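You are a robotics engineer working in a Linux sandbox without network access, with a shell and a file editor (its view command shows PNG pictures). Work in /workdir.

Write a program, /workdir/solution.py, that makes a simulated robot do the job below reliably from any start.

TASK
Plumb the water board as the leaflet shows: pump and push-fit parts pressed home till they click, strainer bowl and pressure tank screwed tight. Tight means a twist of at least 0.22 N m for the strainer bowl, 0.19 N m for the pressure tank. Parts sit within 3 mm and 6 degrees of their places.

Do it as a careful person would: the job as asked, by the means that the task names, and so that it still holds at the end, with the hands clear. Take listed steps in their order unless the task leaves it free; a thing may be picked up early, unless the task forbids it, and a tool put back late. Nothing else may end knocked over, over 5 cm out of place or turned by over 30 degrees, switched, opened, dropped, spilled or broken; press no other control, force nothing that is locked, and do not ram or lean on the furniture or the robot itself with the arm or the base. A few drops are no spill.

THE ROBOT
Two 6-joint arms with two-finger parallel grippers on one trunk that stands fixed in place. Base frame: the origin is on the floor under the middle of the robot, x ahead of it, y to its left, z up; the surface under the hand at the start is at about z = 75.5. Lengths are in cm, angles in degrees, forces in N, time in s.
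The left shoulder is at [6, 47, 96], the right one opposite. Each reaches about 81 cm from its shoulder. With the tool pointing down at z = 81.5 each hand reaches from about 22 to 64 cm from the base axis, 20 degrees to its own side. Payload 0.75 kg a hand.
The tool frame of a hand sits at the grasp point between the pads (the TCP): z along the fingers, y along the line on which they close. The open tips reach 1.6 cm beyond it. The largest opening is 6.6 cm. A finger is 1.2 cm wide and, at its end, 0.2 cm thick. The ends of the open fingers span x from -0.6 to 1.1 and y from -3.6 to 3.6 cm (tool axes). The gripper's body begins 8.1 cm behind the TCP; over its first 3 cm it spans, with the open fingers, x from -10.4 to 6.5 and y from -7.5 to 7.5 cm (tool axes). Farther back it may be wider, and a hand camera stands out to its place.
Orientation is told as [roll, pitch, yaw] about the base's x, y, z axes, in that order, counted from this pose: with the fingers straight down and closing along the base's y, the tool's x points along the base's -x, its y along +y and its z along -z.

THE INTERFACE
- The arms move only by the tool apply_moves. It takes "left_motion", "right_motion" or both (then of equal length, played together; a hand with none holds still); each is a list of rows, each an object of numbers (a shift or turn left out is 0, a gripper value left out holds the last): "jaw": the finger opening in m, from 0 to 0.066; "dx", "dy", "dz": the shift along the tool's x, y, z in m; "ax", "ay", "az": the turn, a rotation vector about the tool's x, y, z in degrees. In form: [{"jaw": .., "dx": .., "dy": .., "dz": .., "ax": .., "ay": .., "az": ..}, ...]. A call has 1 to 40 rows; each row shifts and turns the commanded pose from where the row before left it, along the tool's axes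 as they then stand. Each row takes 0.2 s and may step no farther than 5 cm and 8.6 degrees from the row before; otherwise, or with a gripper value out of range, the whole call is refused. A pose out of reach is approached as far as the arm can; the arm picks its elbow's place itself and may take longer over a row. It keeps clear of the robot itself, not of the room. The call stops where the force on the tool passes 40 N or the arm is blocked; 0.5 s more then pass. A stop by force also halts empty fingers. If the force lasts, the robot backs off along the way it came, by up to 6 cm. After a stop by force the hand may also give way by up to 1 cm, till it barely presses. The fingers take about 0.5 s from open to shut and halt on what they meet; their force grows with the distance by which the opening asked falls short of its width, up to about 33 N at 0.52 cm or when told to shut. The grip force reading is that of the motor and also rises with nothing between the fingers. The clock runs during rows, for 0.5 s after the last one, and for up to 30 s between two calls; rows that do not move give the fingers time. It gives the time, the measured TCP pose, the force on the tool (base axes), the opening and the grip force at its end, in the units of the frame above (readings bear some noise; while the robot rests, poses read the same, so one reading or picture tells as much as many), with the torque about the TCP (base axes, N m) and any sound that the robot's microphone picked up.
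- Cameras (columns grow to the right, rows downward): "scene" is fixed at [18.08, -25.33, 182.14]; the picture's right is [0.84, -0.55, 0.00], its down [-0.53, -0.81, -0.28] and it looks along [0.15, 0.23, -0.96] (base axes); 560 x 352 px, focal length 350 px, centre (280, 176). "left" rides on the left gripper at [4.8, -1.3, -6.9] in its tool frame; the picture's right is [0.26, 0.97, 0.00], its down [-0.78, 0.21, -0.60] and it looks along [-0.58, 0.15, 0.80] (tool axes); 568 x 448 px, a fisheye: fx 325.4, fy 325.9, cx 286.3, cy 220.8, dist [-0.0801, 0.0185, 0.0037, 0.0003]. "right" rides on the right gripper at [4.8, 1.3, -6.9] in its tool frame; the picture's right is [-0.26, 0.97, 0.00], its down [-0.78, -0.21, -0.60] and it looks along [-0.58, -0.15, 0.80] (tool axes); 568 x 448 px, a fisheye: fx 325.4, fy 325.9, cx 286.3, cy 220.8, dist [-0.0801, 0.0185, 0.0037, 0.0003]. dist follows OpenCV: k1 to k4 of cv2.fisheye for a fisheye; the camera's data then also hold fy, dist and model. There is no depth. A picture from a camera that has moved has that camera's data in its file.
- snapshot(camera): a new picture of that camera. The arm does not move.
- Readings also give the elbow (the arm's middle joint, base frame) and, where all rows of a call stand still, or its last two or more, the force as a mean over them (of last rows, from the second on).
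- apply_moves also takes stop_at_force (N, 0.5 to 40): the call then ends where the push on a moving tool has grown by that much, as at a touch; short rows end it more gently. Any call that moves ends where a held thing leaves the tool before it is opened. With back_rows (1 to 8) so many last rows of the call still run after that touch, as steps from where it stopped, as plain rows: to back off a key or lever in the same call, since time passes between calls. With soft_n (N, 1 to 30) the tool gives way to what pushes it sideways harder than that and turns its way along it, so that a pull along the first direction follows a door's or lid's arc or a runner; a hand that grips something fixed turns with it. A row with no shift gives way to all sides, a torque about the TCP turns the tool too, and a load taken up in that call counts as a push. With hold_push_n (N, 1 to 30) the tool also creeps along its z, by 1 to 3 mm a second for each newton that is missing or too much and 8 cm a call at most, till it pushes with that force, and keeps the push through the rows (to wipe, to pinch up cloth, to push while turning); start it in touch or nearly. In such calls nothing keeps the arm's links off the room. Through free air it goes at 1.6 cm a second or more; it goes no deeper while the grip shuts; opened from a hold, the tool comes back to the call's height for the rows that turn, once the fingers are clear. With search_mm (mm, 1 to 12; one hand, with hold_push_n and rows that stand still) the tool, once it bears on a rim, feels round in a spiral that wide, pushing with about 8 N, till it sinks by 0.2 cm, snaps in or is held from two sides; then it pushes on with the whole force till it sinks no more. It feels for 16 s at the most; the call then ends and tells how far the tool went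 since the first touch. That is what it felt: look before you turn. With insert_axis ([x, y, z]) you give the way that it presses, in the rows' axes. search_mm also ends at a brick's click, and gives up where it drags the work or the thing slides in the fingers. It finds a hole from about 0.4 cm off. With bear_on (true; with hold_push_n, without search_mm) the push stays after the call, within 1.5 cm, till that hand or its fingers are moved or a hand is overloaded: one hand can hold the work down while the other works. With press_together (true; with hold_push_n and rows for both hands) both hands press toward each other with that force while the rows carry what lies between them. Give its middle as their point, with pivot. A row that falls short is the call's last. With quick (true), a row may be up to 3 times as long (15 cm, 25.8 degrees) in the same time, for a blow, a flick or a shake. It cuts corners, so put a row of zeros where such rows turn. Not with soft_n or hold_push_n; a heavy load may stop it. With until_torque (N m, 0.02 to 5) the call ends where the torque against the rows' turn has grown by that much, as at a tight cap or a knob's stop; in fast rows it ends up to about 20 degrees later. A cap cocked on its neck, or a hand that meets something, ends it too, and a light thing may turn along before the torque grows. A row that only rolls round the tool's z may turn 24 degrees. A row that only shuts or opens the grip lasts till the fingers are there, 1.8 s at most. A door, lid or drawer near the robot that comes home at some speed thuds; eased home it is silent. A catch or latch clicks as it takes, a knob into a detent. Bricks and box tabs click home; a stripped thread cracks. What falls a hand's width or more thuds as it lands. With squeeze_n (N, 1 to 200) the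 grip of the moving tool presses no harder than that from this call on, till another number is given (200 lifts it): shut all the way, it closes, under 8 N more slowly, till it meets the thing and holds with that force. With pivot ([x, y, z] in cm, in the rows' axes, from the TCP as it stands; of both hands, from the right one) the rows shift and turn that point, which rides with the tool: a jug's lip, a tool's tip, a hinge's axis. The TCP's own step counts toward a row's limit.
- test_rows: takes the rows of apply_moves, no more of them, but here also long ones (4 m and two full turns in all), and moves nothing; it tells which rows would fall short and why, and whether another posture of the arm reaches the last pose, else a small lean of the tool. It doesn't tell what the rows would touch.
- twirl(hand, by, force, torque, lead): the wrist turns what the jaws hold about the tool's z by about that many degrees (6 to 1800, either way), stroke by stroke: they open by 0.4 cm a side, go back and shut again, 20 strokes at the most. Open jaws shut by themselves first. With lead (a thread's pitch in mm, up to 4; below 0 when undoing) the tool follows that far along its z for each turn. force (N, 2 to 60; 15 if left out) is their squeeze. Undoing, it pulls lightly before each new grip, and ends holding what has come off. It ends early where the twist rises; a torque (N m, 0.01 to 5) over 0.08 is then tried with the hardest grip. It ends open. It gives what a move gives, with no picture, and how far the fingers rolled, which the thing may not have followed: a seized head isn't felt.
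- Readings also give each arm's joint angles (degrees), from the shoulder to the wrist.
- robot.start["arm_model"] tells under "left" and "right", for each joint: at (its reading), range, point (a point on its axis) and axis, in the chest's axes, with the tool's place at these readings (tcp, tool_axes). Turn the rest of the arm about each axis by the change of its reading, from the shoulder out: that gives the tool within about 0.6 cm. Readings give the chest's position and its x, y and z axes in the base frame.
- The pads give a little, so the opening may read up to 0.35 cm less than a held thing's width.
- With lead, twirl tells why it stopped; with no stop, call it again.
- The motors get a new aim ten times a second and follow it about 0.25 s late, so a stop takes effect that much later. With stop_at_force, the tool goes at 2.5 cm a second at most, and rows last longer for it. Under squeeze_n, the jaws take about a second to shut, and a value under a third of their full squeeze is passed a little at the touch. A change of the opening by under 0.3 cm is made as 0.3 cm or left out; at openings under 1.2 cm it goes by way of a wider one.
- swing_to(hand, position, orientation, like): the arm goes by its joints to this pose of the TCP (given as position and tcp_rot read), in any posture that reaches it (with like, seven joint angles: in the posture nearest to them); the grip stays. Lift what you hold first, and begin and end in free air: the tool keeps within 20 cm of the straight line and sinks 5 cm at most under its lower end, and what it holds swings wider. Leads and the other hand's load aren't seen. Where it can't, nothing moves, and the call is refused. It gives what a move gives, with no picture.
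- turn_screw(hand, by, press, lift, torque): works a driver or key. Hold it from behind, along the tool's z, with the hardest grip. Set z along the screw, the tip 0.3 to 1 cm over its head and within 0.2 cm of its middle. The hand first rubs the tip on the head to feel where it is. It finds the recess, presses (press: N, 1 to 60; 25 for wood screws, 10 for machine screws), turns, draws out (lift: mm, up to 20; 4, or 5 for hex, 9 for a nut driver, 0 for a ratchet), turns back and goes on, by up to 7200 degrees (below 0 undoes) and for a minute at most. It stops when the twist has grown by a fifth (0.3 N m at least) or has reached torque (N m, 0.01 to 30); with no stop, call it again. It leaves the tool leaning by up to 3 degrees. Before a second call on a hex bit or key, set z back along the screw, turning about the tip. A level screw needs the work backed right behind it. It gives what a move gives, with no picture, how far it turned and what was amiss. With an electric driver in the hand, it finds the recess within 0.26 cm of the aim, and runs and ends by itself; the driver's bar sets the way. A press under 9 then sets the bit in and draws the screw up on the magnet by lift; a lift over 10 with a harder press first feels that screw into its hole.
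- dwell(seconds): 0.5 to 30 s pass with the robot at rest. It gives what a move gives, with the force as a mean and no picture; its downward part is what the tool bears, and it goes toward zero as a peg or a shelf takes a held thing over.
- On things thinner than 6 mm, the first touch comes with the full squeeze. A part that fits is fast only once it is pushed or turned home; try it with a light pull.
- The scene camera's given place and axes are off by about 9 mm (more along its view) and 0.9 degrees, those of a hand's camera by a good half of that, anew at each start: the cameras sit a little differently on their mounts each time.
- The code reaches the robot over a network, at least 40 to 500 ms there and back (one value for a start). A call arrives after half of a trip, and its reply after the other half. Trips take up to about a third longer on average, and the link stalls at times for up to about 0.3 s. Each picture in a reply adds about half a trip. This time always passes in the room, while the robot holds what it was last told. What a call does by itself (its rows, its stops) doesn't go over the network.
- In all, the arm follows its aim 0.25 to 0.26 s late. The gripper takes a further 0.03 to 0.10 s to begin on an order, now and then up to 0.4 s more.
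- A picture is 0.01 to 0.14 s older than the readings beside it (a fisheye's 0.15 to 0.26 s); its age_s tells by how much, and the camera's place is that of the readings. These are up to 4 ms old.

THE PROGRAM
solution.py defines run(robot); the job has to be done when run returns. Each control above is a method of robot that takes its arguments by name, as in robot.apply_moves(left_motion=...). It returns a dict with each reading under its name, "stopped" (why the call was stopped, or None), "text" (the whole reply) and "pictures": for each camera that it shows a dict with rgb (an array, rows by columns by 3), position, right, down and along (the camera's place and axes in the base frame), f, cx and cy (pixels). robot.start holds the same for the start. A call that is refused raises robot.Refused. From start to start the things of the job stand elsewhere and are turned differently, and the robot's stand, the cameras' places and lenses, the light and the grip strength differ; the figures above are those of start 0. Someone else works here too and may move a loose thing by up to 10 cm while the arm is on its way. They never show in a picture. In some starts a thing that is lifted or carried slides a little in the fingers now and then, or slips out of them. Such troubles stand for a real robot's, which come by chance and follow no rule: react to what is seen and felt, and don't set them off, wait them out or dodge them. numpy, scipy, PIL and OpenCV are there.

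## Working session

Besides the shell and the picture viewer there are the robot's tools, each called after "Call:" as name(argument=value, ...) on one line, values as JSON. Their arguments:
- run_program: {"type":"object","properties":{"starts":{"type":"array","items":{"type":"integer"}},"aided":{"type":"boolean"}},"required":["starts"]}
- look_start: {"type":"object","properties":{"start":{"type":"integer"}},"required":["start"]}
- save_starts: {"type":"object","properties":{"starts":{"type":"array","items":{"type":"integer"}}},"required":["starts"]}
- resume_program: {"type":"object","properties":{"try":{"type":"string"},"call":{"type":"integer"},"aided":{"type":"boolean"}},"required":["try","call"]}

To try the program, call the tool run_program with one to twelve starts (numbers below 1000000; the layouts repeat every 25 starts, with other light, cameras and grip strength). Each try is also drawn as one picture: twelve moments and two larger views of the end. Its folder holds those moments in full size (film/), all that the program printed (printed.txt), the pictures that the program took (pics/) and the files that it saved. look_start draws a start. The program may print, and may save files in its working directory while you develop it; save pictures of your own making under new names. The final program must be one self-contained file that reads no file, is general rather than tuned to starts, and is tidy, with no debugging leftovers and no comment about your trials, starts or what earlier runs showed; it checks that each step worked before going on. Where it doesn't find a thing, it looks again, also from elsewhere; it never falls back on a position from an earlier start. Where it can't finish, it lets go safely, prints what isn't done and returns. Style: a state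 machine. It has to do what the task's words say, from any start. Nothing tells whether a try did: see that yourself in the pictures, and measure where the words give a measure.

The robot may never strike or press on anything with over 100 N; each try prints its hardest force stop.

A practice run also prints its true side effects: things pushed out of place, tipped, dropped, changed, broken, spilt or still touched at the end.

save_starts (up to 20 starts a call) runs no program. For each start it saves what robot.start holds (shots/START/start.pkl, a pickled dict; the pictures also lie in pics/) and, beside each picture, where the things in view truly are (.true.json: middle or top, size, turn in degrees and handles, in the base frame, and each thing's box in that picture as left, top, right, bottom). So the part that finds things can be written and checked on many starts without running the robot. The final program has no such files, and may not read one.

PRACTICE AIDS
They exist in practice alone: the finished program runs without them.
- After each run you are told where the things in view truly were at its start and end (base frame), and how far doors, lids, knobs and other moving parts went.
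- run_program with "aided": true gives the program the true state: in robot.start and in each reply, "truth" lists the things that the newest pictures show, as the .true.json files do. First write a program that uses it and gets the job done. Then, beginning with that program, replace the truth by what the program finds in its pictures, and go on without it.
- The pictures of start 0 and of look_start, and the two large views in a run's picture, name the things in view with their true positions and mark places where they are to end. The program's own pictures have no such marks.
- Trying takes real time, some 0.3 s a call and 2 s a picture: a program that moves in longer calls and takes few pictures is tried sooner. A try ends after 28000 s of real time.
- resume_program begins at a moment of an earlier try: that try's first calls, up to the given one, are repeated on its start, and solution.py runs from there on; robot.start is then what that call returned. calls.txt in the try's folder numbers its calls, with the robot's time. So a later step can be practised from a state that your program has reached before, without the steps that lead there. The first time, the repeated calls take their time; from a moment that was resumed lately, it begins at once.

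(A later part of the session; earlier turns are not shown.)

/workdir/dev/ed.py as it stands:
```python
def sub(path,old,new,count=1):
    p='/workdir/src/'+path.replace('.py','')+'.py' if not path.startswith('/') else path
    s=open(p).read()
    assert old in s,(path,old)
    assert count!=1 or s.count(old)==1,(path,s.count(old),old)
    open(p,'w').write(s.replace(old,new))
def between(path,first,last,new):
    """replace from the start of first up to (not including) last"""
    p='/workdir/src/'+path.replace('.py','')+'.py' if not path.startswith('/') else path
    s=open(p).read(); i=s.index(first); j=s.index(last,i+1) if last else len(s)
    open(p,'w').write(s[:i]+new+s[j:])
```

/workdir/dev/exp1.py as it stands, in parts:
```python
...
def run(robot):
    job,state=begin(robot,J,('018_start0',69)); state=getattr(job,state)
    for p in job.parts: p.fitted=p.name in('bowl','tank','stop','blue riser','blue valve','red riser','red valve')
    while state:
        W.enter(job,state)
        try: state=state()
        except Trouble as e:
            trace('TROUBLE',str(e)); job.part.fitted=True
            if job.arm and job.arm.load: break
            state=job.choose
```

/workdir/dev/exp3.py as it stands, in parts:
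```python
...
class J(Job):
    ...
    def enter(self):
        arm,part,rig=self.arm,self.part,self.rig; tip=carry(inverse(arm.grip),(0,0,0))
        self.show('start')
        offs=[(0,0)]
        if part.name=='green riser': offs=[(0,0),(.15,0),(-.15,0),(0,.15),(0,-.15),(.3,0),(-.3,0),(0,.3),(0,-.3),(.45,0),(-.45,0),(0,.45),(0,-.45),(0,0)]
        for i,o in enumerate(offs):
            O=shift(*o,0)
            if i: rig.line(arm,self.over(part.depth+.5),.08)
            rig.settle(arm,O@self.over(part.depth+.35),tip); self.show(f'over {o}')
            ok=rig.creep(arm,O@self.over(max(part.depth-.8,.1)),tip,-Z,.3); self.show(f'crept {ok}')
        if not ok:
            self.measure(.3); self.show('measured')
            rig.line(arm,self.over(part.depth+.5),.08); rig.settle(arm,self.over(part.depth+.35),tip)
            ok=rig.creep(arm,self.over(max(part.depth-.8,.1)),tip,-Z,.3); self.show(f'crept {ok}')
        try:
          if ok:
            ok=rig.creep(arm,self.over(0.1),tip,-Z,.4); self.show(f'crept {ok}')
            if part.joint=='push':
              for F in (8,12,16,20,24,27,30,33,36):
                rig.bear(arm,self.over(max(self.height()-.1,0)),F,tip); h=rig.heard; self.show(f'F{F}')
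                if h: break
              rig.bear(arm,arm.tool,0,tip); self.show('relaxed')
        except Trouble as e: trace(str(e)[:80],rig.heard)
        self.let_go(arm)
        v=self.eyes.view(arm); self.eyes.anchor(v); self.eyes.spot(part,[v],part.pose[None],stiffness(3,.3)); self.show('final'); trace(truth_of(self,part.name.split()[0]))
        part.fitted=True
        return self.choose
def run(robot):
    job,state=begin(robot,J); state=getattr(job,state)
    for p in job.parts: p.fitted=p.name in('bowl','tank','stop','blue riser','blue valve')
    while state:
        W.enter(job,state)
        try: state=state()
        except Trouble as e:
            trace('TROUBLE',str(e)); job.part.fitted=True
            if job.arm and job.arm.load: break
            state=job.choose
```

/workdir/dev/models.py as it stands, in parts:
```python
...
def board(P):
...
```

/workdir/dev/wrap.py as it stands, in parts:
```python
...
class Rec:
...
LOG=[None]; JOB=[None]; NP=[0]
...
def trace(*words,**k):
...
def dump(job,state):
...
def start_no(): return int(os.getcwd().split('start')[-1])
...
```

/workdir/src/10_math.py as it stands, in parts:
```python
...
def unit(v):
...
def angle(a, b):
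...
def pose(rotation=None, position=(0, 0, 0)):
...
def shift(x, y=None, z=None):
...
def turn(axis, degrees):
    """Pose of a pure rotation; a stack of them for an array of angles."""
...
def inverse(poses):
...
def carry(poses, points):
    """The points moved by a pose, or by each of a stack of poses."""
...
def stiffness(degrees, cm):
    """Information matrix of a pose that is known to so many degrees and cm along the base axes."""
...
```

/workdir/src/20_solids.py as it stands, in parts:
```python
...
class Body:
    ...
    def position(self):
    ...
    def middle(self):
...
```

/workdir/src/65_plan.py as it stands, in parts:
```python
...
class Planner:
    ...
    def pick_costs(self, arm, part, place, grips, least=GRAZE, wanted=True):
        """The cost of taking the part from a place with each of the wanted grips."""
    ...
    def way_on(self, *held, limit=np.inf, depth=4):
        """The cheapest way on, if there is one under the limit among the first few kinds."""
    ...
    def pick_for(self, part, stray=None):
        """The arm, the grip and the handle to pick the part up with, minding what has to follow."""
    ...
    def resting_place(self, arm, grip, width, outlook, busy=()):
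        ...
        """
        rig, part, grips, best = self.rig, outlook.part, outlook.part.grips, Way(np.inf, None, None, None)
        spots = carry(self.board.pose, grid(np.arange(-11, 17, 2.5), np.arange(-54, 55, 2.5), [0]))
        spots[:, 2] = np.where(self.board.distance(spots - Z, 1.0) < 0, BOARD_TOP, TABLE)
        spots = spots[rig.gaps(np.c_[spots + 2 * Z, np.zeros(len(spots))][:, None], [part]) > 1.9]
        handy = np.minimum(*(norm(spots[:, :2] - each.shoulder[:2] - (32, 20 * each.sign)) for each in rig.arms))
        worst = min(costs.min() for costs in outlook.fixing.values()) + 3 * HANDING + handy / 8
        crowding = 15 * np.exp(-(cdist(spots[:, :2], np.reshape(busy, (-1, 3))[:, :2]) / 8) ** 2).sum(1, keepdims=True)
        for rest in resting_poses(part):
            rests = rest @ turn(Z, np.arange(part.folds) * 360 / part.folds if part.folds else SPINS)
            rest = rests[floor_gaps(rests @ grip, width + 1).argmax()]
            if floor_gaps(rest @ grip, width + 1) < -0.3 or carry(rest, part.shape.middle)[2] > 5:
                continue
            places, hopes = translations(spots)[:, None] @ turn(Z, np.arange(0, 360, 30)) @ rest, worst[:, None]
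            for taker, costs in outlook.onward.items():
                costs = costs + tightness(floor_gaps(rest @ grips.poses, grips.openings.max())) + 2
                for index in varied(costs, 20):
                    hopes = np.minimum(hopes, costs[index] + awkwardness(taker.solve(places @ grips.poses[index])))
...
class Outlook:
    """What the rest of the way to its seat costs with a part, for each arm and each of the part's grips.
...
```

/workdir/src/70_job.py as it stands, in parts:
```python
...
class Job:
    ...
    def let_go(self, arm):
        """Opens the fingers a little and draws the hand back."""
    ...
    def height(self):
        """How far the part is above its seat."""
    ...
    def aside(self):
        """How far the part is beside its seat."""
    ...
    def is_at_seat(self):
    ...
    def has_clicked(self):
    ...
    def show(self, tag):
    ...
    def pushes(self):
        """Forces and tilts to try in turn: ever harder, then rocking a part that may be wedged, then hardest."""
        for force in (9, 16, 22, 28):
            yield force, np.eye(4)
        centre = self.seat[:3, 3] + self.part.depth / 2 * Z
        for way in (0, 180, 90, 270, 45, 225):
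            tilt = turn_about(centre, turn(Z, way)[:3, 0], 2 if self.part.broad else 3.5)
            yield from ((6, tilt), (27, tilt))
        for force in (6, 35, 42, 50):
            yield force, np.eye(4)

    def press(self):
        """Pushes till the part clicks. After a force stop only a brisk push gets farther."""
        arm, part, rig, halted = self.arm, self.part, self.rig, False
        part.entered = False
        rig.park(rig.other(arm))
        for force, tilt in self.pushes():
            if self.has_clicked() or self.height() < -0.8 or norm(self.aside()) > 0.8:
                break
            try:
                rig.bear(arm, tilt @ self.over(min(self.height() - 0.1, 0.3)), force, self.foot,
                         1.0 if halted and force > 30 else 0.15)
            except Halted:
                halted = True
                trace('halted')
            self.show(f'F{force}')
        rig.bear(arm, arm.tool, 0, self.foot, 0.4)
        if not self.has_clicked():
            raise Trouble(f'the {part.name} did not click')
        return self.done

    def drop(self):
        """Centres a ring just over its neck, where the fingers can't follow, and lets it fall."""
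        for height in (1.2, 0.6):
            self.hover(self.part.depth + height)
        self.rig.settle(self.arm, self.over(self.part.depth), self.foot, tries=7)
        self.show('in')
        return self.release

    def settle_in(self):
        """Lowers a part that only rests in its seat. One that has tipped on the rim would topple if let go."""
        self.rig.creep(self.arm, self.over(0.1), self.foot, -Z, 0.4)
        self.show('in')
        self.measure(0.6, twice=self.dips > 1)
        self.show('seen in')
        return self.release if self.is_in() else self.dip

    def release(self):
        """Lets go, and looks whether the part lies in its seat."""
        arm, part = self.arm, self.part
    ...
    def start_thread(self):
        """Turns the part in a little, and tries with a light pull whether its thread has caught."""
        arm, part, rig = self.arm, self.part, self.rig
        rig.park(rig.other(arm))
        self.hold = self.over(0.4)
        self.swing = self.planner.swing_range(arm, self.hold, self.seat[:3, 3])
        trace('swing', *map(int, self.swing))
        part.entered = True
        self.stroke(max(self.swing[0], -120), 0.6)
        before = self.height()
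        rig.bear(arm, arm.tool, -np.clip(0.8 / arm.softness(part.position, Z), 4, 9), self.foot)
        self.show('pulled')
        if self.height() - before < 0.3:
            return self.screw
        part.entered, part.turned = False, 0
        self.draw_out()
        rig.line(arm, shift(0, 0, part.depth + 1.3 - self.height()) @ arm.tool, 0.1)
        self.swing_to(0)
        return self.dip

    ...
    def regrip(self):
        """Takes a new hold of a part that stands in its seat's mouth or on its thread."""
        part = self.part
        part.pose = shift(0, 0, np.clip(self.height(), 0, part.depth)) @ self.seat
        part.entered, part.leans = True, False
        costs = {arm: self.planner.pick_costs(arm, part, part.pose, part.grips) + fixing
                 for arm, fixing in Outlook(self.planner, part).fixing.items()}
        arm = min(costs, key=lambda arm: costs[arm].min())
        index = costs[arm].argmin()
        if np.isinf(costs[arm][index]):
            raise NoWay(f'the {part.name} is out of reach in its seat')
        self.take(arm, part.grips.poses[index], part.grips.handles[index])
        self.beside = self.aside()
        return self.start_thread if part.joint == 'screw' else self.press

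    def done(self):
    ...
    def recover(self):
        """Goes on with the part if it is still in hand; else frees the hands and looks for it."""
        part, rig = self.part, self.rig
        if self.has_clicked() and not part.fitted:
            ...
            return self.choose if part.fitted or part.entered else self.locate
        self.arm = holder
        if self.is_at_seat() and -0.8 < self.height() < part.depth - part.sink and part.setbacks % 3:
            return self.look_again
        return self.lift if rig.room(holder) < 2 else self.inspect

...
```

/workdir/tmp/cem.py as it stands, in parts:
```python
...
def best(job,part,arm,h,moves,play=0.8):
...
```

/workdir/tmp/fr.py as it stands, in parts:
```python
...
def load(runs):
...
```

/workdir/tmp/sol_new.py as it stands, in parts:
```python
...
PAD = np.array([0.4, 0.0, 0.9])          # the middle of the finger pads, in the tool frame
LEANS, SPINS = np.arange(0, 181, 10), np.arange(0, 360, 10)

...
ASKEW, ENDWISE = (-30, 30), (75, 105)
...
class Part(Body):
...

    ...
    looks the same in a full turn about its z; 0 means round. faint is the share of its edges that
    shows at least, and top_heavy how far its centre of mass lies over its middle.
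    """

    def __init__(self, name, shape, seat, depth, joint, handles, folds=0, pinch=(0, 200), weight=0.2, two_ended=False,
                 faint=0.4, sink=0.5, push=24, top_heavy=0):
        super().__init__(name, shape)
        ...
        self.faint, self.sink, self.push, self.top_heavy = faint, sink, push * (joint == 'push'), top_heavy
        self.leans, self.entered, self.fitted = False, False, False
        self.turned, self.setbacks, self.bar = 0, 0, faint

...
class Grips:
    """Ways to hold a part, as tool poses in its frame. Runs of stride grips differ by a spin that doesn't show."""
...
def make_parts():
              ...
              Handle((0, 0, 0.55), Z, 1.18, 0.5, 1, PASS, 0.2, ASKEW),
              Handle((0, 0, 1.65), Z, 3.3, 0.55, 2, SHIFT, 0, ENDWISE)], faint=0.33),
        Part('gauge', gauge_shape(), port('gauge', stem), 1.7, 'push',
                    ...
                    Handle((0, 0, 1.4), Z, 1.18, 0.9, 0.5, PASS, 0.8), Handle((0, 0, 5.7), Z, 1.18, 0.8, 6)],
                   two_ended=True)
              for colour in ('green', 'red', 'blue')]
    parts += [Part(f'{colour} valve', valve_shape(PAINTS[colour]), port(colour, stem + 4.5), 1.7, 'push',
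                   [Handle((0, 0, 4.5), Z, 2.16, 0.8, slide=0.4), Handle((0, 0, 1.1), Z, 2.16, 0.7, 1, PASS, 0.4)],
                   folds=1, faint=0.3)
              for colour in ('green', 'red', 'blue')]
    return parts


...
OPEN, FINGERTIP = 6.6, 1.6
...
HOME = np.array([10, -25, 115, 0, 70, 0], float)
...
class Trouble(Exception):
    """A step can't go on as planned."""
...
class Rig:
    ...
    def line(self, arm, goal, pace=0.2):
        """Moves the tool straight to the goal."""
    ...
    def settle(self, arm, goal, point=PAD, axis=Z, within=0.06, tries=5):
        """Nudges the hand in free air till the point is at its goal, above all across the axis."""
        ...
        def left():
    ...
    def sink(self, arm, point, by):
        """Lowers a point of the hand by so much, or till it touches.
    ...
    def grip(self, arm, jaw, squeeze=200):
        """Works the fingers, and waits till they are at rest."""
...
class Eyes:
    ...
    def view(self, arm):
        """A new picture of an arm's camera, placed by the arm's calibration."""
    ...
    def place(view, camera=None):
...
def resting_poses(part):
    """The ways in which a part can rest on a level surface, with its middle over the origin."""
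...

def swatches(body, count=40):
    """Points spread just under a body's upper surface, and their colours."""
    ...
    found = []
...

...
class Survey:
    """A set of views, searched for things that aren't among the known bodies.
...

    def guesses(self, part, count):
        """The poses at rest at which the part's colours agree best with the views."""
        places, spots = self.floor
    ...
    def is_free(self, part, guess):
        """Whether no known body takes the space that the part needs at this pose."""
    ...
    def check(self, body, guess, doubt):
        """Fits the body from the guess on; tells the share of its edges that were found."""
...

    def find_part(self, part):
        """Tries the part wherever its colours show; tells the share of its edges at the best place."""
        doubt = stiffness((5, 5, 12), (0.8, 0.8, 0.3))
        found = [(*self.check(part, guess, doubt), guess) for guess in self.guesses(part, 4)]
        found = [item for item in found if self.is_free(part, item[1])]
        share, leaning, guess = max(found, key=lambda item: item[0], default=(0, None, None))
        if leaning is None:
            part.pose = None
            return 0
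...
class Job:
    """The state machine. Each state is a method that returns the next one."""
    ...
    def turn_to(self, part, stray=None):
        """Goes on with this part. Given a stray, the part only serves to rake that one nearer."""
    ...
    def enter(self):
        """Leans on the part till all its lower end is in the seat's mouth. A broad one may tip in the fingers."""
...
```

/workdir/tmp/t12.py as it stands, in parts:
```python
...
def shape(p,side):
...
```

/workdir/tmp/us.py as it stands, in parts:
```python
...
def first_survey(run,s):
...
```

```bash
cd /workdir; rm -rf tmp/src_bak_057; cp -r src tmp/src_bak_057; python3 - <<'E'
import sys; sys.path.insert(0,'dev')
from ed import *
# ---- propped poses
sub('62_find','''def swatches(body''','''def propped_poses(part):
    """Tilts at which a part may lie if something props it, with its middle over the origin."""
    turns = turn(Y, np.arange(0, 181, 30)) @ shift(-part.shape.middle)
    return [shift(0, 0, -carry(tilt, part.shape.marks)[:, 2].min()) @ tilt for tilt in turns]


def swatches(body''')
sub('62_find','''    def guesses(self, part, count):
        """The poses at rest at which the part's colours agree best with the views."""''','''    def guesses(self, part, rests, count):
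        """The places at which the part's colours agree best with the views, if it lies in one of these ways."""''')
sub('62_find','''        for rest in resting_poses(part):
            points, colours''','''        for rest in rests:
            points, colours''')
sub('62_find','''    def find_part(self, part):
        """Tries the part wherever its colours show; tells the share of its edges at the best place."""
        doubt = stiffness((5, 5, 12), (0.8, 0.8, 0.3))
        found = [(*self.check(part, guess, doubt), guess) for guess in self.guesses(part, 4)]
        found = [item for item in found if self.is_free(part, item[1])]
        share, leaning, guess = max(found, key=lambda item: item[0], default=(0, None, None))
        if leaning is None:
''','''    def best_fit(self, part, rests, tilt):
        """The share, the fitted pose and the guess for the guess that fits best. Each may be off by the tilt."""
        doubt = stiffness((tilt, tilt, 12), (0.8, 0.8, 0.3))
        found = [(*self.check(part, guess, doubt), guess) for guess in self.guesses(part, rests, 4)]
        found = [item for item in found if self.is_free(part, item[1])]
        return max(found, key=lambda item: item[0], default=(0, None, None))

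    def find_part(self, part):
        """Tries the part wherever its colours show; tells the share of its edges at the best place.

        One that has been hard to get hold of may be propped against something.
        """
        share, leaning, guess = self.best_fit(part, resting_poses(part), 5)
        if part.setbacks > 1 and share < part.faint + 0.35:
            propped = self.best_fit(part, propped_poses(part), 12)
            trace('propped', share=share, other=propped[0])
            if propped[0] > share + 0.1:
                part.pose, part.leans = propped[1], True
                return propped[0]
        if leaning is None:
''')
# ---- pushing from the top
sub('35_jobs','''LEANS, SPINS''','''TIP = np.array([0.45, 0.0, FINGERTIP])   # the middle of the fingers' ends
LEANS, SPINS''') if False else None
sub('35_jobs','''    shows at least, and top_heavy how far its centre of mass lies over its middle.
''','''    shows at least, and top_heavy how far its centre of mass lies over its middle. crown is the
    height of a flat top that may be pressed on.
''')
sub('35_jobs','''push=24, top_heavy=0):''','''push=24, top_heavy=0, crown=0):''')
sub('35_jobs','''        self.leans, self.entered, self.fitted = False, False, False
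''','''        self.crown, self.slides, self.leans, self.entered, self.fitted = crown, False, False, False, False
''')
sub('35_jobs','''0, ENDWISE)], faint=0.33),''','''0, ENDWISE)], faint=0.33, crown=3.3),''')
sub('35_jobs','''                   two_ended=True)
              for colour''','''                   two_ended=True, crown=6.2)
              for colour''')
sub('35_jobs','''                   folds=1, faint=0.3)
''','''                   folds=1, faint=0.3, crown=5.6)
''')
sub('70_job','''        for way in (0, 180, 90, 270, 45, 225):
''','''        for way in () if self.part.slides else (0, 180, 90, 270, 45, 225):
''')
sub('70_job','''        if not self.has_clicked():
            raise Trouble(f'the {part.name} did not click')
        return self.done
''','''        if not self.has_clicked():
            part.slides = part.crown > 0 and self.height() < -0.2
            raise Trouble(f'the {part.name} did not click')
        return self.done

    def stamp(self):
        """Sets the shut fingertips on top of a part that slides between them, to push it from there."""
        arm, part, rig = self.arm, self.part, self.rig
        top = carry(arm.tool @ inverse(arm.grip), part.crown * Z)
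        tip = np.array([PAD[0] - np.clip(4 * arm.tool[2, 0], -0.4, 0.4), 0, FINGERTIP])
        tool, arc = shift(top - carry(arm.tool, tip)) @ arm.tool, unit(arm.arc(top))
        self.let_go(arm)
        rig.line(arm, shift(-1.8 * arc) @ tool, 0.1)
        rig.grip(arm, 0)
        rig.line(arm, shift(-1.1 * arc) @ tool, 0.08)
        rig.settle(arm, shift(-0.9 * arc) @ tool, tip, arc)
        rig.sink(arm, tip, 1.6)
        part.pose = shift(carry(arm.tool, tip)[:2].tolist() + [part.position[2]]) @ pose(self.seat[:3, :3])
        arm.load, arm.grip, self.beside = part, inverse(part.pose) @ arm.tool, self.aside()
        self.show('stamp')
        return self.press
''')
sub('70_job','''np.clip(self.height(), 0, part.depth)) @ self.seat''','''np.clip(self.height(), 0.4 * part.slides, part.depth)) @ self.seat''')
sub('70_job','''        return self.start_thread if part.joint == 'screw' else self.press
''','''        return self.start_thread if part.joint == 'screw' else self.stamp if part.slides else self.press
''')
sub('70_job','''        self.arm = holder
''','''        self.arm = holder
        if part.slides and self.is_at_seat() and self.height() < 0:
            return self.loosen
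''')
sub('70_job','''            part.entered = True
            self.let_go(self.arm)
            return self.regrip
        return self.enter
''','''            return self.loosen
        return self.enter

    def loosen(self):
        """Lets go of a part that stands in its socket, for a new grip there."""
        self.part.entered = True
        self.let_go(self.arm)
        return self.regrip
''')
E
grep -n "^def shift" -A8 src/10_math.py; grep -n "^def pose" -A8 src/10_math.py; grep -n "marks" src/20_solids.py
cat > tmp/pr.py <<'E'
import sys; sys.path.insert(0,'tmp')
from us import *
import os
if os.path.exists('tmp/s705.pkl'): job,views=pickle.load(open('tmp/s705.pkl','rb'))
else:
    job,views=first_survey('057',705); job.look_round=None; pickle.dump((job,views),open('tmp/s705.pkl','wb'))
S.trace=lambda *w,**k: print('  ',w,k) if w[0]=='propped' else None
for p in job.parts[:5]: p.fitted=True; p.pose=job.board.pose@p.seat
p=job.parts[5]; F=job.rig.robot
for nums in ([428,430,432,434,436],[509,511,513,515,517],[820,822,824,826,828],[451,453,455,457,459]):
    vs=[]; job.rig.left.joints=HOME.copy()
    for n in nums: F.q=[f'runs/057_start705/pics/{n}_right.png']; job.rig.right.width=6.6; vs.append(job.eyes.view(job.rig.right))
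    p.pose=None; p.setbacks=2; t=time.process_time()
    sv=Survey(vs,[b for b in job.rig.bodies if b.pose is not None]); sh=sv.find_part(p)
    print(nums[0],round(sh,2),p.middle.round(1),'z axis',p.pose[:3,2].round(2),p.leans,f'{time.process_time()-t:.0f}s',flush=True)
t=time.process_time(); a,g,h=job.planner.pick_for(p); w=job.planner.way_on(a,g,h,Outlook(job.planner,p))
print(a.side,h,w.kind,w.cost,job.planner.pick_costs(a,p,p.pose,Grips(p,g[None],[h])),angle((p.pose@g)[:3,2],-Z),time.process_time()-t)
E
time python3 tmp/pr.py
```

```text
39:def shift(x, y=None, z=None):
40-    return pose(None, x if y is None else (x, y, z))
41-
42-
43-def translations(steps):
44-    result = np.tile(np.eye(4), (len(steps), 1, 1))
45-    result[:, :3, 3] = steps
46-    return result
47-
31:def pose(rotation=None, position=(0, 0, 0)):
32-    result = np.eye(4)
33-    if rotation is not None:
34-        result[:3, :3] = rotation
35-    result[:3, 3] = position
36-    return result
37-
38-
39-def shift(x, y=None, z=None):
121:    def marks(self):
   ('propped',) {'share': np.float64(0.5056816649016515), 'other': np.float64(0.8991591522005579)}
428 0.9 [ 34.4 -22.4  76.2] z axis [ 0.03  0.01 -1.  ] True 5s
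   ('propped',) {'share': np.float64(0.5951339077474008), 'other': np.float64(0.9103529236892355)}
509 0.91 [ 34.4 -22.4  76.2] z axis [ 0.03  0.   -1.  ] True 5s
   ('propped',) {'share': np.float64(0.4754541237708548), 'other': np.float64(0.8736212846223221)}
820 0.87 [ 34.3 -22.4  76.1] z axis [ 0.03 -0.   -1.  ] True 5s
   ('propped',) {'share': np.float64(0.44684697643537996), 'other': np.float64(0.887723940170254)}
451 0.89 [ 34.4 -22.4  76.1] z axis [ 0.03 -0.   -1.  ] True 5s
right Handle(middle=(0, -4.5, 0.7), axis=array([0., 0., 1.]), diameter=1.16, bite=0.7, cost=1, use=1, slide=0.3, slant=(-30, 30), play=1.4, radius=0, rise=0) pass 14.992378428255591 [2.37] 19.040487074928468 2.6084515540000055
real	0m43.909s
user	0m43.420s
sys	0m0.388s
```

```bash
cd /workdir; python3 - <<'E'
import sys; sys.path.insert(0,'dev')
from ed import *
sub('62_find','''        One that has been hard to get hold of may be propped against something.
''','''        After a setback it may also lie upside down, or propped against something.
''')
sub('62_find','''        if part.setbacks > 1 and share''','''        if part.setbacks and share''')
sub('62_find','''            if propped[0] > share + 0.1:''','''            if propped[0] > max(share + 0.1, part.faint + 0.2):''')
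sub('70_job','''        part.pose = shift(carry(arm.tool, tip)[:2].tolist() + [part.position[2]]) @ pose(self.seat[:3, :3])
''','''        part.pose = shift(*self.aside(), carry(arm.tool, tip)[2] - part.crown - self.seat[2, 3]) @ self.seat
''')
E
cat > dev/exp.py <<'E'
from wrap import *
import wrap as W, traceback
FIRST={703:('green riser',200),700:('blue riser',9),708:('red riser',9),710:('stop',9),713:('green riser',9),715:('stop',9)}
class J(Job):
    def choose(self):
        waiting=[p for p in self.parts if not p.fitted and p.name==FIRST[start_no()][0]]
        if not waiting: return None
        self.turn_to(waiting[0]); return self.regrip if self.part.entered else self.pick
    def press(self):
        if not self.part.slides and FIRST[start_no()][1]<200: self.rig.grip(self.arm,0,FIRST[start_no()][1])
        return Job.press(self)
    def finish(self): return None
    def step(self,state):
        try: return Job.step(self,state) if self.rig.robot.n<200 else None
        except Exception as e:
            trace('CRASH',traceback.format_exc()[-900:].replace('\n',' | ')); return None
S.PATIENCE=2
def run(robot):
    LOG[0]=open('log.txt','w'); rec=Rec(robot); job=JOB[0]=J(rec)
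    state=job.survey
    while state:
        W.enter(job,state); state=job.step(state)
E
cat dev/wrap.py | head -70; cat dev/exp_full.py; printf "import sys; sys.path.insert(0,'/workdir/dev')\nfrom exp import run\n" > tmp/stub.py; python3 -c "
import sys; sys.path.insert(0,'tmp'); import stub; print(stub.run)"; python3 dev/build.py tmp/sol_new.py
```

```text
"""dev wrapper: logging, pictures, checkpoints"""
import S
from S import *
from tru import poses_from
class Rec:
    def __init__(s,robot,n=0):
        s._r=robot; s.start=robot.start; s.Refused=robot.Refused; s.n=n; s.last=robot.start; s.truth=None; s.f=open('moves.txt','w'); s.g=open('aims.txt','w')
    def __getattr__(s,name):
        def f(**kw):
            r=getattr(s._r,name)(**kw); s.n+=1
            if name!='snapshot': s.last=r
            if r.get('truth'): s.truth=r['truth']
            if name=='apply_moves' and JOB[0] is not None:
                h='left' if 'left_motion' in kw else 'right'; a=getattr(JOB[0].rig,h)
                s.g.write(json.dumps([s.n,h,len(kw[h+'_motion']),a.aim.round(3).tolist(),r[h+'_joint angles'],r[h+'_position'],a.load.name if a.load else '',a.aim_known,sys._getframe(2).f_code.co_name,sys._getframe(3).f_code.co_name,sys._getframe(4).f_code.co_name,bool(r['stopped'])])+'\n'); s.g.flush()
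            if name=='apply_moves':
                h='left' if 'left_motion' in kw else 'right'
                s.f.write(f"{s.n} {h} {len(kw.get(h+'_motion',[]))} t{r['time']} {r[h+'_position']} F{r[h+'_contact_force']} T{r[h+'_ft_torque']} w{r[h+'_width']} g{r[h+'_gripper_force']} {r['stopped']} "+str({k:v for k,v in r.items() if not k.startswith(('left_','right_','chest')) and k not in('text','time','pictures','stopped','truth')})+'\n'); s.f.flush()
            return r
        return f
LOG=[None]; JOB=[None]; NP=[0]
def fmt(v):
    if isinstance(v,(float,np.floating)): return f'{v:.2f}'
    if isinstance(v,np.ndarray): return '['+' '.join(f'{x:.2f}' for x in v.ravel())+']'
    return str(v)
def trace(*words,**k):
    job=JOB[0]; fit=k.pop('fit',None)
    if fit is not None:
        sh,c=fit.support(); k=dict(share=sh,n=int(c),**k); NP[0]+=1; k['pic']=NP[0]
        if words[0]=='spot' and job.rig.robot.truth: k['err']=versus(job,fit.things[0])
        vs=list(dict.fromkeys(o.view for o in fit.outlines))
        if vs: os.makedirs('fits',exist_ok=True); cv2.imwrite(f'fits/{NP[0]:03d}.jpg',tile([draw(v,fit.outlines,1.5,text=f'{NP[0]} {v.arm.side} {words[0]} {fit.support(view=v)[0]:.2f}') for v in vs],len(vs))[...,::-1].copy())
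    LOG[0].write(f'{job.rig.robot.n:4d} '+' '.join(map(fmt,words))+' '+' '.join(f'{a}={fmt(b)}' for a,b in k.items())+'\n'); LOG[0].flush()
S.trace=trace
def dump(job,state):
    r=job.rig.robot; job.rig.robot=None
    keep=[(p,p.__dict__.pop('grips',None)) for p in job.parts]
    os.makedirs('ck',exist_ok=True); pickle.dump((job,state),open(f'ck/{r.n}.pkl','wb'))
    job.rig.robot=r
    for p,g in keep:
        if g is not None: p.grips=g
def refresh(job,parts):
    old={p.name:p for p in job.parts}; job.parts=[old[q.name] for q in parts]
    for p,q in zip(job.parts,parts):
        for a,v in q.__dict__.items():
            if a not in('pose','fitted','leans','entered','setbacks','turned','bar') or not hasattr(p,a): setattr(p,a,v)
    job.__dict__.setdefault('beside',np.zeros(2)); job.__dict__.setdefault('rounds',2); job.__dict__.setdefault('last_seen',None)
    for a in job.rig.arms: a.__dict__.setdefault('tried',[])
    for p in job.parts:
        if 'threaded' in p.__dict__: p.entered=p.__dict__.pop('threaded')
    for b in job.rig.bodies: b.shape.__dict__.setdefault('clear',False)
    job.stands=tuple(b for b in job.rig.bodies if b.name in('rack','holder'))
def begin(robot,cls,ck=None):
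    LOG[0]=open('log.txt','w')
    if ck is None: job=cls(Rec(robot)); state='survey'
    else:
        run,n=ck; job,state=pickle.load(open(f'/workdir/runs/{run}/ck/{n}.pkl','rb')); job.__class__=cls; job.rig.robot=Rec(robot,n)
        refresh(job,make_parts())
        job.board.shape=board_shape(); job.__dict__.setdefault('trouble',None)
    JOB[0]=job
    return job,state
def snap(job):
    for p in job.parts:
        if p.pose is None or p.leans: continue
        low=carry(p.pose,p.shape.edges(p.shape.middle+1000*Y)[0])[:,2].min()
        levels=np.array([74,76.2,77.0,74.5,74.4,75.2] if abs(p.pose[2,2])>.9 and ('link' in p.name or 'riser' in p.name or p.name in('ring','tank')) else [74,76.2])
        if p.name=='ring': levels=np.array([77.0])
        p.pose=shift(0,0,levels[np.abs(levels-low).argmin()]-low)@p.pose
def start_no(): return int(os.getcwd().split('start')[-1])
def quick(robot,cls):
from wrap import *
import wrap as W, traceback
class J(Job):
    def step(self,state):
        try: nxt=Job.step(self,state)
        except Exception as e:
            trace('CRASH',traceback.format_exc()[-500:].replace('\n',' | ')); self.trouble=Trouble('crash'); self.part.setbacks+=3
            if state==self.finish or self.board.pose is None: return None
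            nxt=self.recover if self.part.setbacks<=S.PATIENCE else self.finish
        if nxt==self.finish and not all(p.fitted for p in self.parts) and self.board.pose is not None:
            part=self.part; trace('SKIP',part.name,truth_of(self,part.name.split()[-1]))
            try: self.finish()
            except Exception: trace('CRASH',traceback.format_exc()[-500:].replace('\n',' | '))
            if any(a.load for a in self.rig.arms): return None
            part.fitted=True
            if part.pose is None or part.middle[2]>88: part.pose=shift(0,200,0)
            for p in self.parts:
                if part.name=='pump' and 'link' in p.name or p.name==part.name.replace('riser','valve'): p.fitted=True; p.pose=p.pose if p.pose is not None else shift(0,200,0)
            return self.choose
        return nxt
S.print=lambda *a:None
def run(robot):
    job,state=begin(robot,J); state=getattr(job,state)
    while state:
        W.enter(job,state); state=job.step(state)
<function run at 0x7fbbae998ae0>
unused edges {'eye'}
never used: []
2928 lines; longest 120
```

```bash
cd /workdir; cp tmp/stub.py solution.py
```

```text
(no output)
```

Call:
run_program(starts=[703,700,708,710], aided=true)

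```text
start 703: the program ran to its end; ended at 159 s after 84 calls; force stops 0; side effects: none; picture: runs/059_start703/film.png
truly, at the start (base frame, cm): sealing ring middle [43.0, 18.0, 77.2], turned -90.0 degrees; strainer screen middle [66.3, 6.9, 76.0], turned 105.0 degrees; water pump middle [35.4, -49.7, 77.2], turned -98.0 degrees; strainer bowl middle [36.0, 21.5, 78.6], turned -90.0 degrees; long link pipe middle [32.2, -33.4, 75.0], turned -97.0 degrees; short link pipe middle [57.7, -43.0, 77.0], turned -90.0 degrees; pressure tank middle [62.5, -36.8, 77.3], turned -49.0 degrees; pressure gauge middle [31.1, -4.1, 76.4], turned -75.0 degrees; blanking stop middle [50.0, 28.6, 74.9], turned 7.0 degrees; riser pipe middle [51.0, 12.3, 77.5], turned -90.0 degrees; riser pipe middle [51.0, 22.7, 77.5], turned -90.0 degrees; riser pipe middle [51.0, 17.5, 77.5], turned -90.0 degrees; blue-handled stop valve middle [58.3, 17.5, 79.0], turned -90.0 degrees; red-handled stop valve middle [58.3, 12.3, 79.0], turned -90.0 degrees; green-handled stop valve middle [58.3, 22.7, 79.0], turned -90.0 degrees; parts board middle [47.5, 17.5, 75.9], turned -90.0 degrees
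truly, at the end (base frame, cm): sealing ring middle [43.0, 18.0, 77.2], turned -90.0 degrees; strainer screen middle [66.3, 6.9, 76.0], turned 105.0 degrees; water pump middle [35.4, -49.7, 77.2], turned -98.0 degrees; strainer bowl middle [36.0, 21.5, 78.6], turned -90.0 degrees; long link pipe middle [32.2, -33.4, 75.0], turned -97.0 degrees; short link pipe middle [57.7, -43.0, 77.0], turned -90.0 degrees; pressure tank middle [62.5, -36.8, 77.3], turned -49.0 degrees; pressure gauge middle [31.1, -4.1, 76.4], turned -75.0 degrees; blanking stop middle [50.0, 28.6, 74.9], turned 7.0 degrees; riser pipe middle [51.0, 12.3, 77.5], turned -90.0 degrees; riser pipe middle [55.5, -8.4, 81.0], turned -158.0 degrees; blue-handled stop valve middle [58.4, 17.5, 79.0], turned -90.0 degrees; red-handled stop valve middle [58.4, 12.3, 79.0], turned -90.0 degrees; green-handled stop valve middle [58.4, 22.7, 79.0], turned -90.0 degrees; parts board middle [47.5, 17.5, 75.9], turned -90.0 degrees; leaflet middle [83.9, -16.9, 87.3], turned -85.0 degrees

start 700: the program ran to its end; ended at 162 s after 103 calls; force stops 0; side effects: none; picture: runs/059_start700/film.png
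truly, at the start (base frame, cm): sealing ring middle [38.0, 33.0, 77.2], turned -90.0 degrees; strainer screen middle [46.2, 22.2, 76.0], turned -139.0 degrees; water pump middle [32.1, -33.2, 77.2], turned -70.0 degrees; strainer bowl middle [31.0, 36.5, 78.6], turned -90.0 degrees; long link pipe middle [49.1, -37.1, 77.0], turned -83.0 degrees; short link pipe middle [57.7, -31.5, 77.0], turned -83.0 degrees; pressure tank middle [64.8, -24.3, 76.8], turned -35.0 degrees; pressure gauge middle [39.3, 47.3, 76.4], turned -74.0 degrees; blanking stop middle [53.1, 48.1, 74.9], turned 56.0 degrees; riser pipe middle [46.0, 27.3, 77.5], turned -90.0 degrees; riser pipe middle [46.0, 37.7, 77.5], turned -90.0 degrees; riser pipe middle [46.0, 32.5, 77.5], turned -90.0 degrees; blue-handled stop valve middle [53.3, 32.5, 79.0], turned -90.0 degrees; red-handled stop valve middle [53.3, 27.3, 79.0], turned -90.0 degrees; green-handled stop valve middle [53.3, 37.7, 79.0], turned -90.0 degrees; parts board middle [42.5, 32.5, 75.9], turned -90.0 degrees
truly, at the end (base frame, cm): sealing ring middle [38.0, 33.0, 77.2], turned -90.0 degrees; strainer screen middle [46.2, 22.2, 76.0], turned -139.0 degrees; water pump middle [32.1, -33.2, 77.2], turned -70.0 degrees; strainer bowl middle [31.0, 36.5, 78.6], turned -90.0 degrees; long link pipe middle [49.1, -37.1, 77.0], turned -83.0 degrees; short link pipe middle [57.7, -31.5, 77.0], turned -83.0 degrees; pressure tank middle [64.8, -24.3, 76.8], turned -35.0 degrees; pressure gauge middle [39.3, 47.3, 76.4], turned -74.0 degrees; blanking stop middle [53.1, 48.1, 74.9], turned 56.0 degrees; riser pipe middle [50.5, 17.0, 81.0], turned -90.0 degrees; riser pipe middle [46.0, 37.7, 77.5], turned -90.0 degrees; riser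 pipe middle [46.0, 32.5, 77.5], turned -90.0 degrees; blue-handled stop valve middle [53.3, 32.5, 79.0], turned -90.0 degrees; red-handled stop valve middle [53.3, 27.3, 79.0], turned -90.0 degrees; green-handled stop valve middle [53.3, 37.7, 79.0], turned -90.0 degrees; parts board middle [42.5, 32.5, 75.9], turned -90.0 degrees
Setback at the blue riser: the blue riser did not click

start 708: the program ran to its end; ended at 205 s after 109 calls; force stops 0; side effects: none; picture: runs/059_start708/film.png
truly, at the start (base frame, cm): sealing ring middle [39.6, 32.6, 77.2], turned -90.0 degrees; strainer screen middle [65.4, 12.4, 76.0], turned -143.0 degrees; water pump middle [35.0, -34.7, 77.2], turned 85.0 degrees; strainer bowl middle [32.6, 36.1, 78.6], turned -90.0 degrees; long link pipe middle [48.4, -31.6, 77.0], turned -84.0 degrees; short link pipe middle [57.1, -26.2, 77.0], turned -84.0 degrees; pressure tank middle [71.6, -28.8, 76.8], turned 38.0 degrees; pressure gauge middle [66.7, 25.7, 76.4], turned 122.0 degrees; blanking stop middle [50.9, 47.2, 74.9], turned 67.0 degrees; riser pipe middle [47.6, 26.9, 77.5], turned -90.0 degrees; riser pipe middle [47.6, 37.3, 77.5], turned -90.0 degrees; riser pipe middle [47.6, 32.1, 77.5], turned -90.0 degrees; blue-handled stop valve middle [54.9, 32.1, 79.0], turned -90.0 degrees; red-handled stop valve middle [54.9, 26.9, 79.0], turned -90.0 degrees; green-handled stop valve middle [54.9, 37.3, 79.0], turned -90.0 degrees; parts board middle [44.1, 32.1, 75.9], turned -90.0 degrees
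truly, at the end (base frame, cm): sealing ring middle [39.5, 32.6, 77.2], turned -90.0 degrees; strainer screen middle [65.4, 12.4, 76.0], turned -143.0 degrees; water pump middle [35.0, -34.7, 77.2], turned 85.0 degrees; strainer bowl middle [32.5, 36.1, 78.6], turned -90.0 degrees; long link pipe middle [48.4, -31.6, 77.0], turned -84.0 degrees; short link pipe middle [57.1, -26.2, 77.0], turned -84.0 degrees; pressure tank middle [71.6, -28.8, 76.8], turned 38.0 degrees; pressure gauge middle [66.7, 25.7, 76.4], turned 122.0 degrees; blanking stop middle [50.9, 47.2, 74.9], turned 67.0 degrees; riser pipe middle [47.5, 27.0, 77.5], turned -90.0 degrees; riser pipe middle [55.5, 11.8, 81.0], turned 154.0 degrees; riser pipe middle [47.5, 32.2, 77.5], turned -90.0 degrees; blue-handled stop valve middle [54.9, 32.2, 79.0], turned -90.0 degrees; red-handled stop valve middle [54.9, 27.0, 79.0], turned -90.0 degrees; green-handled stop valve middle [54.9, 37.4, 79.0], turned -90.0 degrees; parts board middle [44.0, 32.1, 75.9], turned -90.0 degrees
Setback at the red riser: the red riser did not click

start 710: the program ran to its end; ended at 283 s after 138 calls; force stops 9, the hardest at 45 N; side effects: none; picture: runs/059_start710/film.png
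truly, at the start (base frame, cm): sealing ring middle [43.5, 41.2, 77.2], turned -92.0 degrees; strainer screen middle [76.9, 31.7, 76.0], turned 59.0 degrees; water pump middle [34.8, -31.5, 77.2], turned -77.0 degrees; strainer bowl middle [36.6, 44.9, 78.6], turned -92.0 degrees; long link pipe middle [37.7, -12.8, 76.6], turned 130.0 degrees; short link pipe middle [65.5, -32.2, 76.8], turned -38.0 degrees; pressure tank middle [64.0, -14.5, 77.2], turned -43.0 degrees; pressure gauge middle [65.8, 26.8, 76.4], turned -23.0 degrees; blanking stop middle [31.7, 27.8, 74.9], turned -18.0 degrees; riser pipe middle [51.3, 35.3, 77.5], turned -92.0 degrees; riser pipe middle [51.6, 45.7, 77.5], turned -92.0 degrees; riser pipe middle [51.5, 40.5, 77.5], turned -92.0 degrees; blue-handled stop valve middle [58.8, 40.3, 79.0], turned -92.0 degrees; red-handled stop valve middle [58.7, 35.1, 79.0], turned -92.0 degrees; green-handled stop valve middle [59.0, 45.5, 79.0], turned -92.0 degrees; parts board middle [48.0, 40.6, 75.9], turned -92.0 degrees
truly, at the end (base frame, cm): sealing ring middle [43.5, 41.2, 77.2], turned -92.0 degrees; strainer screen middle [76.9, 31.7, 76.0], turned 59.0 degrees; water pump middle [34.8, -31.5, 77.2], turned -77.0 degrees; strainer bowl middle [36.6, 44.9, 78.6], turned -92.0 degrees; long link pipe middle [37.7, -12.8, 76.6], turned 130.0 degrees; short link pipe middle [65.5, -32.2, 76.8], turned -38.0 degrees; pressure tank middle [64.0, -14.5, 77.2], turned -43.0 degrees; pressure gauge middle [65.8, 26.8, 76.4], turned -23.0 degrees; blanking stop middle [55.5, -12.8, 79.6], turned 27.0 degrees; riser pipe middle [51.6, 45.7, 77.5], turned -92.0 degrees; blue-handled stop valve middle [58.8, 40.3, 79.0], turned -92.0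 degrees; red-handled stop valve middle [58.7, 35.1, 79.0], turned -92.0 degrees; green-handled stop valve middle [59.0, 45.5, 79.0], turned -92.0 degrees; parts board middle [55.5, -27.1, 75.1], turned -85.0 degrees; leaflet middle [80.9, 4.8, 87.3], turned -90.0 degrees; parts board middle [48.0, 40.6, 75.9], turned -92.0 degrees
Setback at the stop: the stop did not click
```

```bash
cd /workdir; python3 dev/build.py; for s in 700 708 710 703; do echo == $s; grep -E "^ *[0-9]+ (F[0-9]|stamp|TROUBLE|==|gripped|halted|CRASH)" runs/059_start$s/log.txt | tail -n 26 | cut -c1-170; done
```

```text
unused edges {'eye'}
never used: []
2928 lines; longest 120
== 700
   0 == survey pump t=0.00 cpu=0.36 real=07:48:52
  42 == choose pump t=47.10 cpu=30.38 real=07:51:48
  42 == pick blue riser t=47.10 cpu=30.38 real=07:51:48
  51 gripped miss=[-0.05 0.08 -0.33 -0.00 -0.07 0.02] width=1.06 wanted=1.18 lean=0.00 tilt=0.08 q=[27.30 32.29 96.12 -2.20 50.32 -4.00]
  51 == lift blue riser t=87.30 cpu=32.76 real=07:53:32
  52 == inspect blue riser t=91.30 cpu=32.79 real=07:53:54
  53 == decide blue riser t=91.30 cpu=32.85 real=07:53:57
  53 == align blue riser t=91.30 cpu=33.92 real=07:53:58
  57 == dip blue riser t=98.90 cpu=34.31 real=07:54:35
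  66 == enter blue riser t=107.40 cpu=34.63 real=07:55:13
  67 == press blue riser t=108.60 cpu=34.64 real=07:55:19
  70 F9 h=0.20 xy=[0.01 0.04] tilt=[0.06 -0.12 0.04] F=[4.80 -3.00 14.70] T=[0.17 0.40 -0.01] w=1.12 s=
  71 F16 h=-1.36 xy=[-0.48 0.40] tilt=[0.99 1.15 0.13] F=[9.30 -5.60 12.10] T=[0.09 0.26 0.03] w=1.14 s=
  72 TROUBLE the blue riser did not click 
  72 == recover blue riser t=119.30 cpu=34.90 real=07:56:04
  73 == loosen blue riser t=120.30 cpu=34.91 real=07:56:08
  75 == regrip blue riser t=123.90 cpu=34.93 real=07:56:18
  86 gripped miss=[0.18 0.02 0.07 0.02 0.03 -0.06] width=1.06 wanted=1.18 lean=10.00 tilt=10.06 q=[32.11 40.27 73.61 7.10 59.02 -55.80]
  86 == stamp blue riser t=138.70 cpu=37.11 real=07:56:59
  97 stamp h=0.35 xy=[-0.05 -0.02] tilt=[0.00 0.00 0.00] F=[-9.30 6.10 5.60] T=[-0.12 -0.14 0.01] w=0.00 s=
  97 == press blue riser t=153.40 cpu=37.21 real=07:57:38
  98 F9 h=0.30 xy=[0.04 -0.06] tilt=[-0.09 -0.18 0.04] F=[2.00 -1.30 17.60] T=[0.09 -0.03 0.00] w=0.00 s=
  99 F16 h=0.27 xy=[0.04 -0.02] tilt=[-0.06 -0.19 -0.23] F=[7.60 -4.60 25.40] T=[0.13 0.00 0.00] w=0.00 s=
 100 F22 h=0.19 xy=[-0.07 0.05] tilt=[0.02 0.00 -0.11] F=[0.50 0.50 30.70] T=[0.05 -0.10 -0.01] w=0.00 s=snap
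 101 == done blue riser t=158.40 cpu=37.25 real=07:57:57
 103 == choose blue riser t=161.90 cpu=37.27 real=07:58:06
== 708
   0 == survey pump t=0.00 cpu=0.39 real=07:48:52
  42 == choose pump t=62.60 cpu=24.35 real=07:52:20
  42 == pick red riser t=62.60 cpu=24.36 real=07:52:20
  51 gripped miss=[-0.19 0.08 -0.16 -0.06 -0.03 0.06] width=1.07 wanted=1.18 lean=20.00 tilt=19.92 q=[21.36 31.80 99.90 -22.42 54.51 118.60]
  51 == lift red riser t=101.50 cpu=25.98 real=07:54:06
  52 == inspect red riser t=105.80 cpu=26.00 real=07:54:30
  53 == decide red riser t=105.80 cpu=26.06 real=07:54:35
  53 == align red riser t=105.80 cpu=26.61 real=07:54:35
  57 == dip red riser t=116.80 cpu=27.38 real=07:55:26
  68 == enter red riser t=131.80 cpu=27.77 real=07:56:22
  69 == press red riser t=133.30 cpu=27.79 real=07:56:27
  72 F9 h=0.07 xy=[0.04 -0.00] tilt=[0.14 -0.21 -0.14] F=[-3.30 2.40 13.10] T=[-0.11 -0.25 -0.01] w=1.10 s=
  73 F16 h=-1.61 xy=[-0.56 0.40] tilt=[1.09 1.50 -0.05] F=[5.00 -4.80 17.30] T=[0.19 0.27 0.00] w=1.13 s=
  74 TROUBLE the red riser did not click 
  74 == recover red riser t=144.20 cpu=27.87 real=07:57:04
  75 == loosen red riser t=146.10 cpu=27.89 real=07:57:10
  77 == regrip red riser t=150.30 cpu=27.91 real=07:57:21
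  90 gripped miss=[-0.29 -0.19 -0.24 0.03 -0.10 -0.14] width=1.04 wanted=1.18 lean=20.00 tilt=20.02 q=[31.41 46.18 64.24 14.20 52.24 139.20]
  90 == stamp red riser t=172.20 cpu=29.26 real=07:58:21
 104 stamp h=0.36 xy=[0.04 0.02] tilt=[0.00 0.00 0.00] F=[-11.20 7.90 5.90] T=[-0.01 -0.06 -0.01] w=0.00 s=
 104 == press red riser t=195.30 cpu=29.41 real=07:59:15
 105 F9 h=0.29 xy=[0.08 0.04] tilt=[0.11 -0.06 -0.13] F=[1.00 -0.70 16.10] T=[-0.01 -0.20 0.04] w=0.00 s=
 106 F16 h=0.17 xy=[0.03 0.11] tilt=[0.20 -0.10 -0.36] F=[-5.60 4.20 21.40] T=[-0.12 -0.30 0.10] w=0.00 s=snap
 107 == done red riser t=200.50 cpu=29.44 real=07:59:32
 109 == choose red riser t=204.70 cpu=29.46 real=07:59:42
== 710
  99 F27 h=-0.62 xy=[0.02 -0.21] tilt=[0.22 -3.09 -0.78] F=[-4.60 -5.40 37.10] T=[0.17 0.00 0.01] w=1.71 s=
 100 F6 h=-0.61 xy=[-0.20 -0.19] tilt=[2.08 2.69 -0.26] F=[-22.90 -14.70 17.60] T=[-0.22 -0.25 -0.15] w=1.71 s=
 101 halted 
 101 F27 h=-0.58 xy=[-0.24 -0.21] tilt=[1.93 2.84 0.31] F=[-6.70 -4.00 1.80] T=[-0.03 -0.33 -0.06] w=1.71 s=
 102 F6 h=-0.54 xy=[-0.01 -0.30] tilt=[-2.64 -2.07 -0.38] F=[-1.40 -2.30 23.00] T=[-0.23 0.85 0.05] w=1.71 s=
 103 halted 
 103 F27 h=-0.49 xy=[-0.06 -0.31] tilt=[-2.33 -1.97 -0.67] F=[-6.30 -4.00 3.60] T=[0.15 -0.18 0.03] w=1.71 s=
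 104 F6 h=-0.57 xy=[-0.10 -0.24] tilt=[-0.48 0.20 0.24] F=[-19.00 -12.80 16.20] T=[-0.02 -0.19 0.06] w=1.74 s=
 105 halted 
 105 F35 h=-0.55 xy=[-0.14 -0.23] tilt=[-0.34 0.38 -0.19] F=[-6.50 -4.10 2.50] T=[0.10 -0.21 0.02] w=1.74 s=
 106 halted 
 106 F42 h=-0.55 xy=[-0.14 -0.24] tilt=[-0.24 0.45 -0.15] F=[-5.90 -3.00 1.80] T=[0.13 -0.20 -0.01] w=1.74 s=
 107 halted 
 107 F50 h=-0.56 xy=[-0.16 -0.22] tilt=[-0.00 0.65 -0.65] F=[-6.50 -4.40 1.50] T=[0.14 -0.25 0.00] w=1.74 s=
 108 TROUBLE the stop did not click 
 108 == recover stop t=228.90 cpu=41.24 real=08:02:29
 109 == loosen stop t=230.20 cpu=41.25 real=08:02:34
 111 == regrip stop t=234.60 cpu=41.28 real=08:02:44
 122 gripped miss=[-0.18 0.05 -0.08 0.05 -0.06 -0.01] width=1.65 wanted=1.80 lean=20.00 tilt=20.04 q=[30.79 45.57 68.72 14.50 48.02 135.70]
 122 == stamp stop t=254.70 cpu=41.93 real=08:03:40
 133 stamp h=0.35 xy=[-0.04 -0.13] tilt=[0.00 0.00 0.00] F=[-7.60 -5.20 9.10] T=[-0.15 0.25 0.08] w=0.00 s=
 133 == press stop t=273.10 cpu=42.04 real=08:04:31
 134 F9 h=0.29 xy=[-0.05 -0.13] tilt=[-0.06 -0.00 0.21] F=[5.10 2.10 17.10] T=[-0.09 0.11 0.03] w=0.00 s=
 135 F16 h=0.17 xy=[-0.03 -0.17] tilt=[0.07 -0.00 0.08] F=[11.30 6.40 24.80] T=[-0.15 0.31 0.10] w=0.00 s=snap
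 136 == done stop t=278.40 cpu=42.08 real=08:04:51
 138 == choose stop t=282.90 cpu=42.10 real=08:05:03
== 703
   0 == survey pump t=0.00 cpu=0.43 real=07:48:52
  42 == choose pump t=58.80 cpu=24.52 real=07:52:00
  42 == pick green riser t=58.80 cpu=24.53 real=07:52:00
  53 gripped miss=[0.08 0.15 0.29 -0.16 -0.07 0.02] width=1.05 wanted=1.18 lean=50.00 tilt=49.89 q=[48.27 41.58 96.17 -73.21 44.60 -57.10]
  53 == lift green riser t=100.20 cpu=25.83 real=07:53:47
  54 == inspect green riser t=104.50 cpu=25.85 real=07:54:09
  55 == decide green riser t=104.50 cpu=25.97 real=07:54:13
  55 == align green riser t=104.50 cpu=26.42 real=07:54:14
  60 == dip green riser t=122.00 cpu=27.34 real=07:55:30
  76 == enter green riser t=141.80 cpu=27.93 real=07:56:40
  78 == press green riser t=144.70 cpu=27.95 real=07:56:49
  80 F9 h=0.13 xy=[-0.08 0.13] tilt=[0.29 -0.03 -0.12] F=[-13.60 14.00 16.80] T=[-0.06 0.04 0.01] w=1.05 s=
  81 F16 h=0.05 xy=[-0.08 0.07] tilt=[0.33 -0.23 -0.23] F=[-0.10 0.60 20.30] T=[0.05 0.12 -0.15] w=1.05 s=snap
  82 == done green riser t=155.40 cpu=28.04 real=07:57:29
  84 == choose green riser t=159.20 cpu=28.06 real=07:57:38
```

```bash
cd /workdir; cp solution.py tmp/solution_060.py; python3 -c "import solution; print(solution.run, solution.Job.stamp)"; grep -c "trace\|\.show(\|open(" solution.py
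```

```text
<function run at 0x7fd1a0f8ca40> <function Job.stamp at 0x7fd1a0f8e340>
0
```

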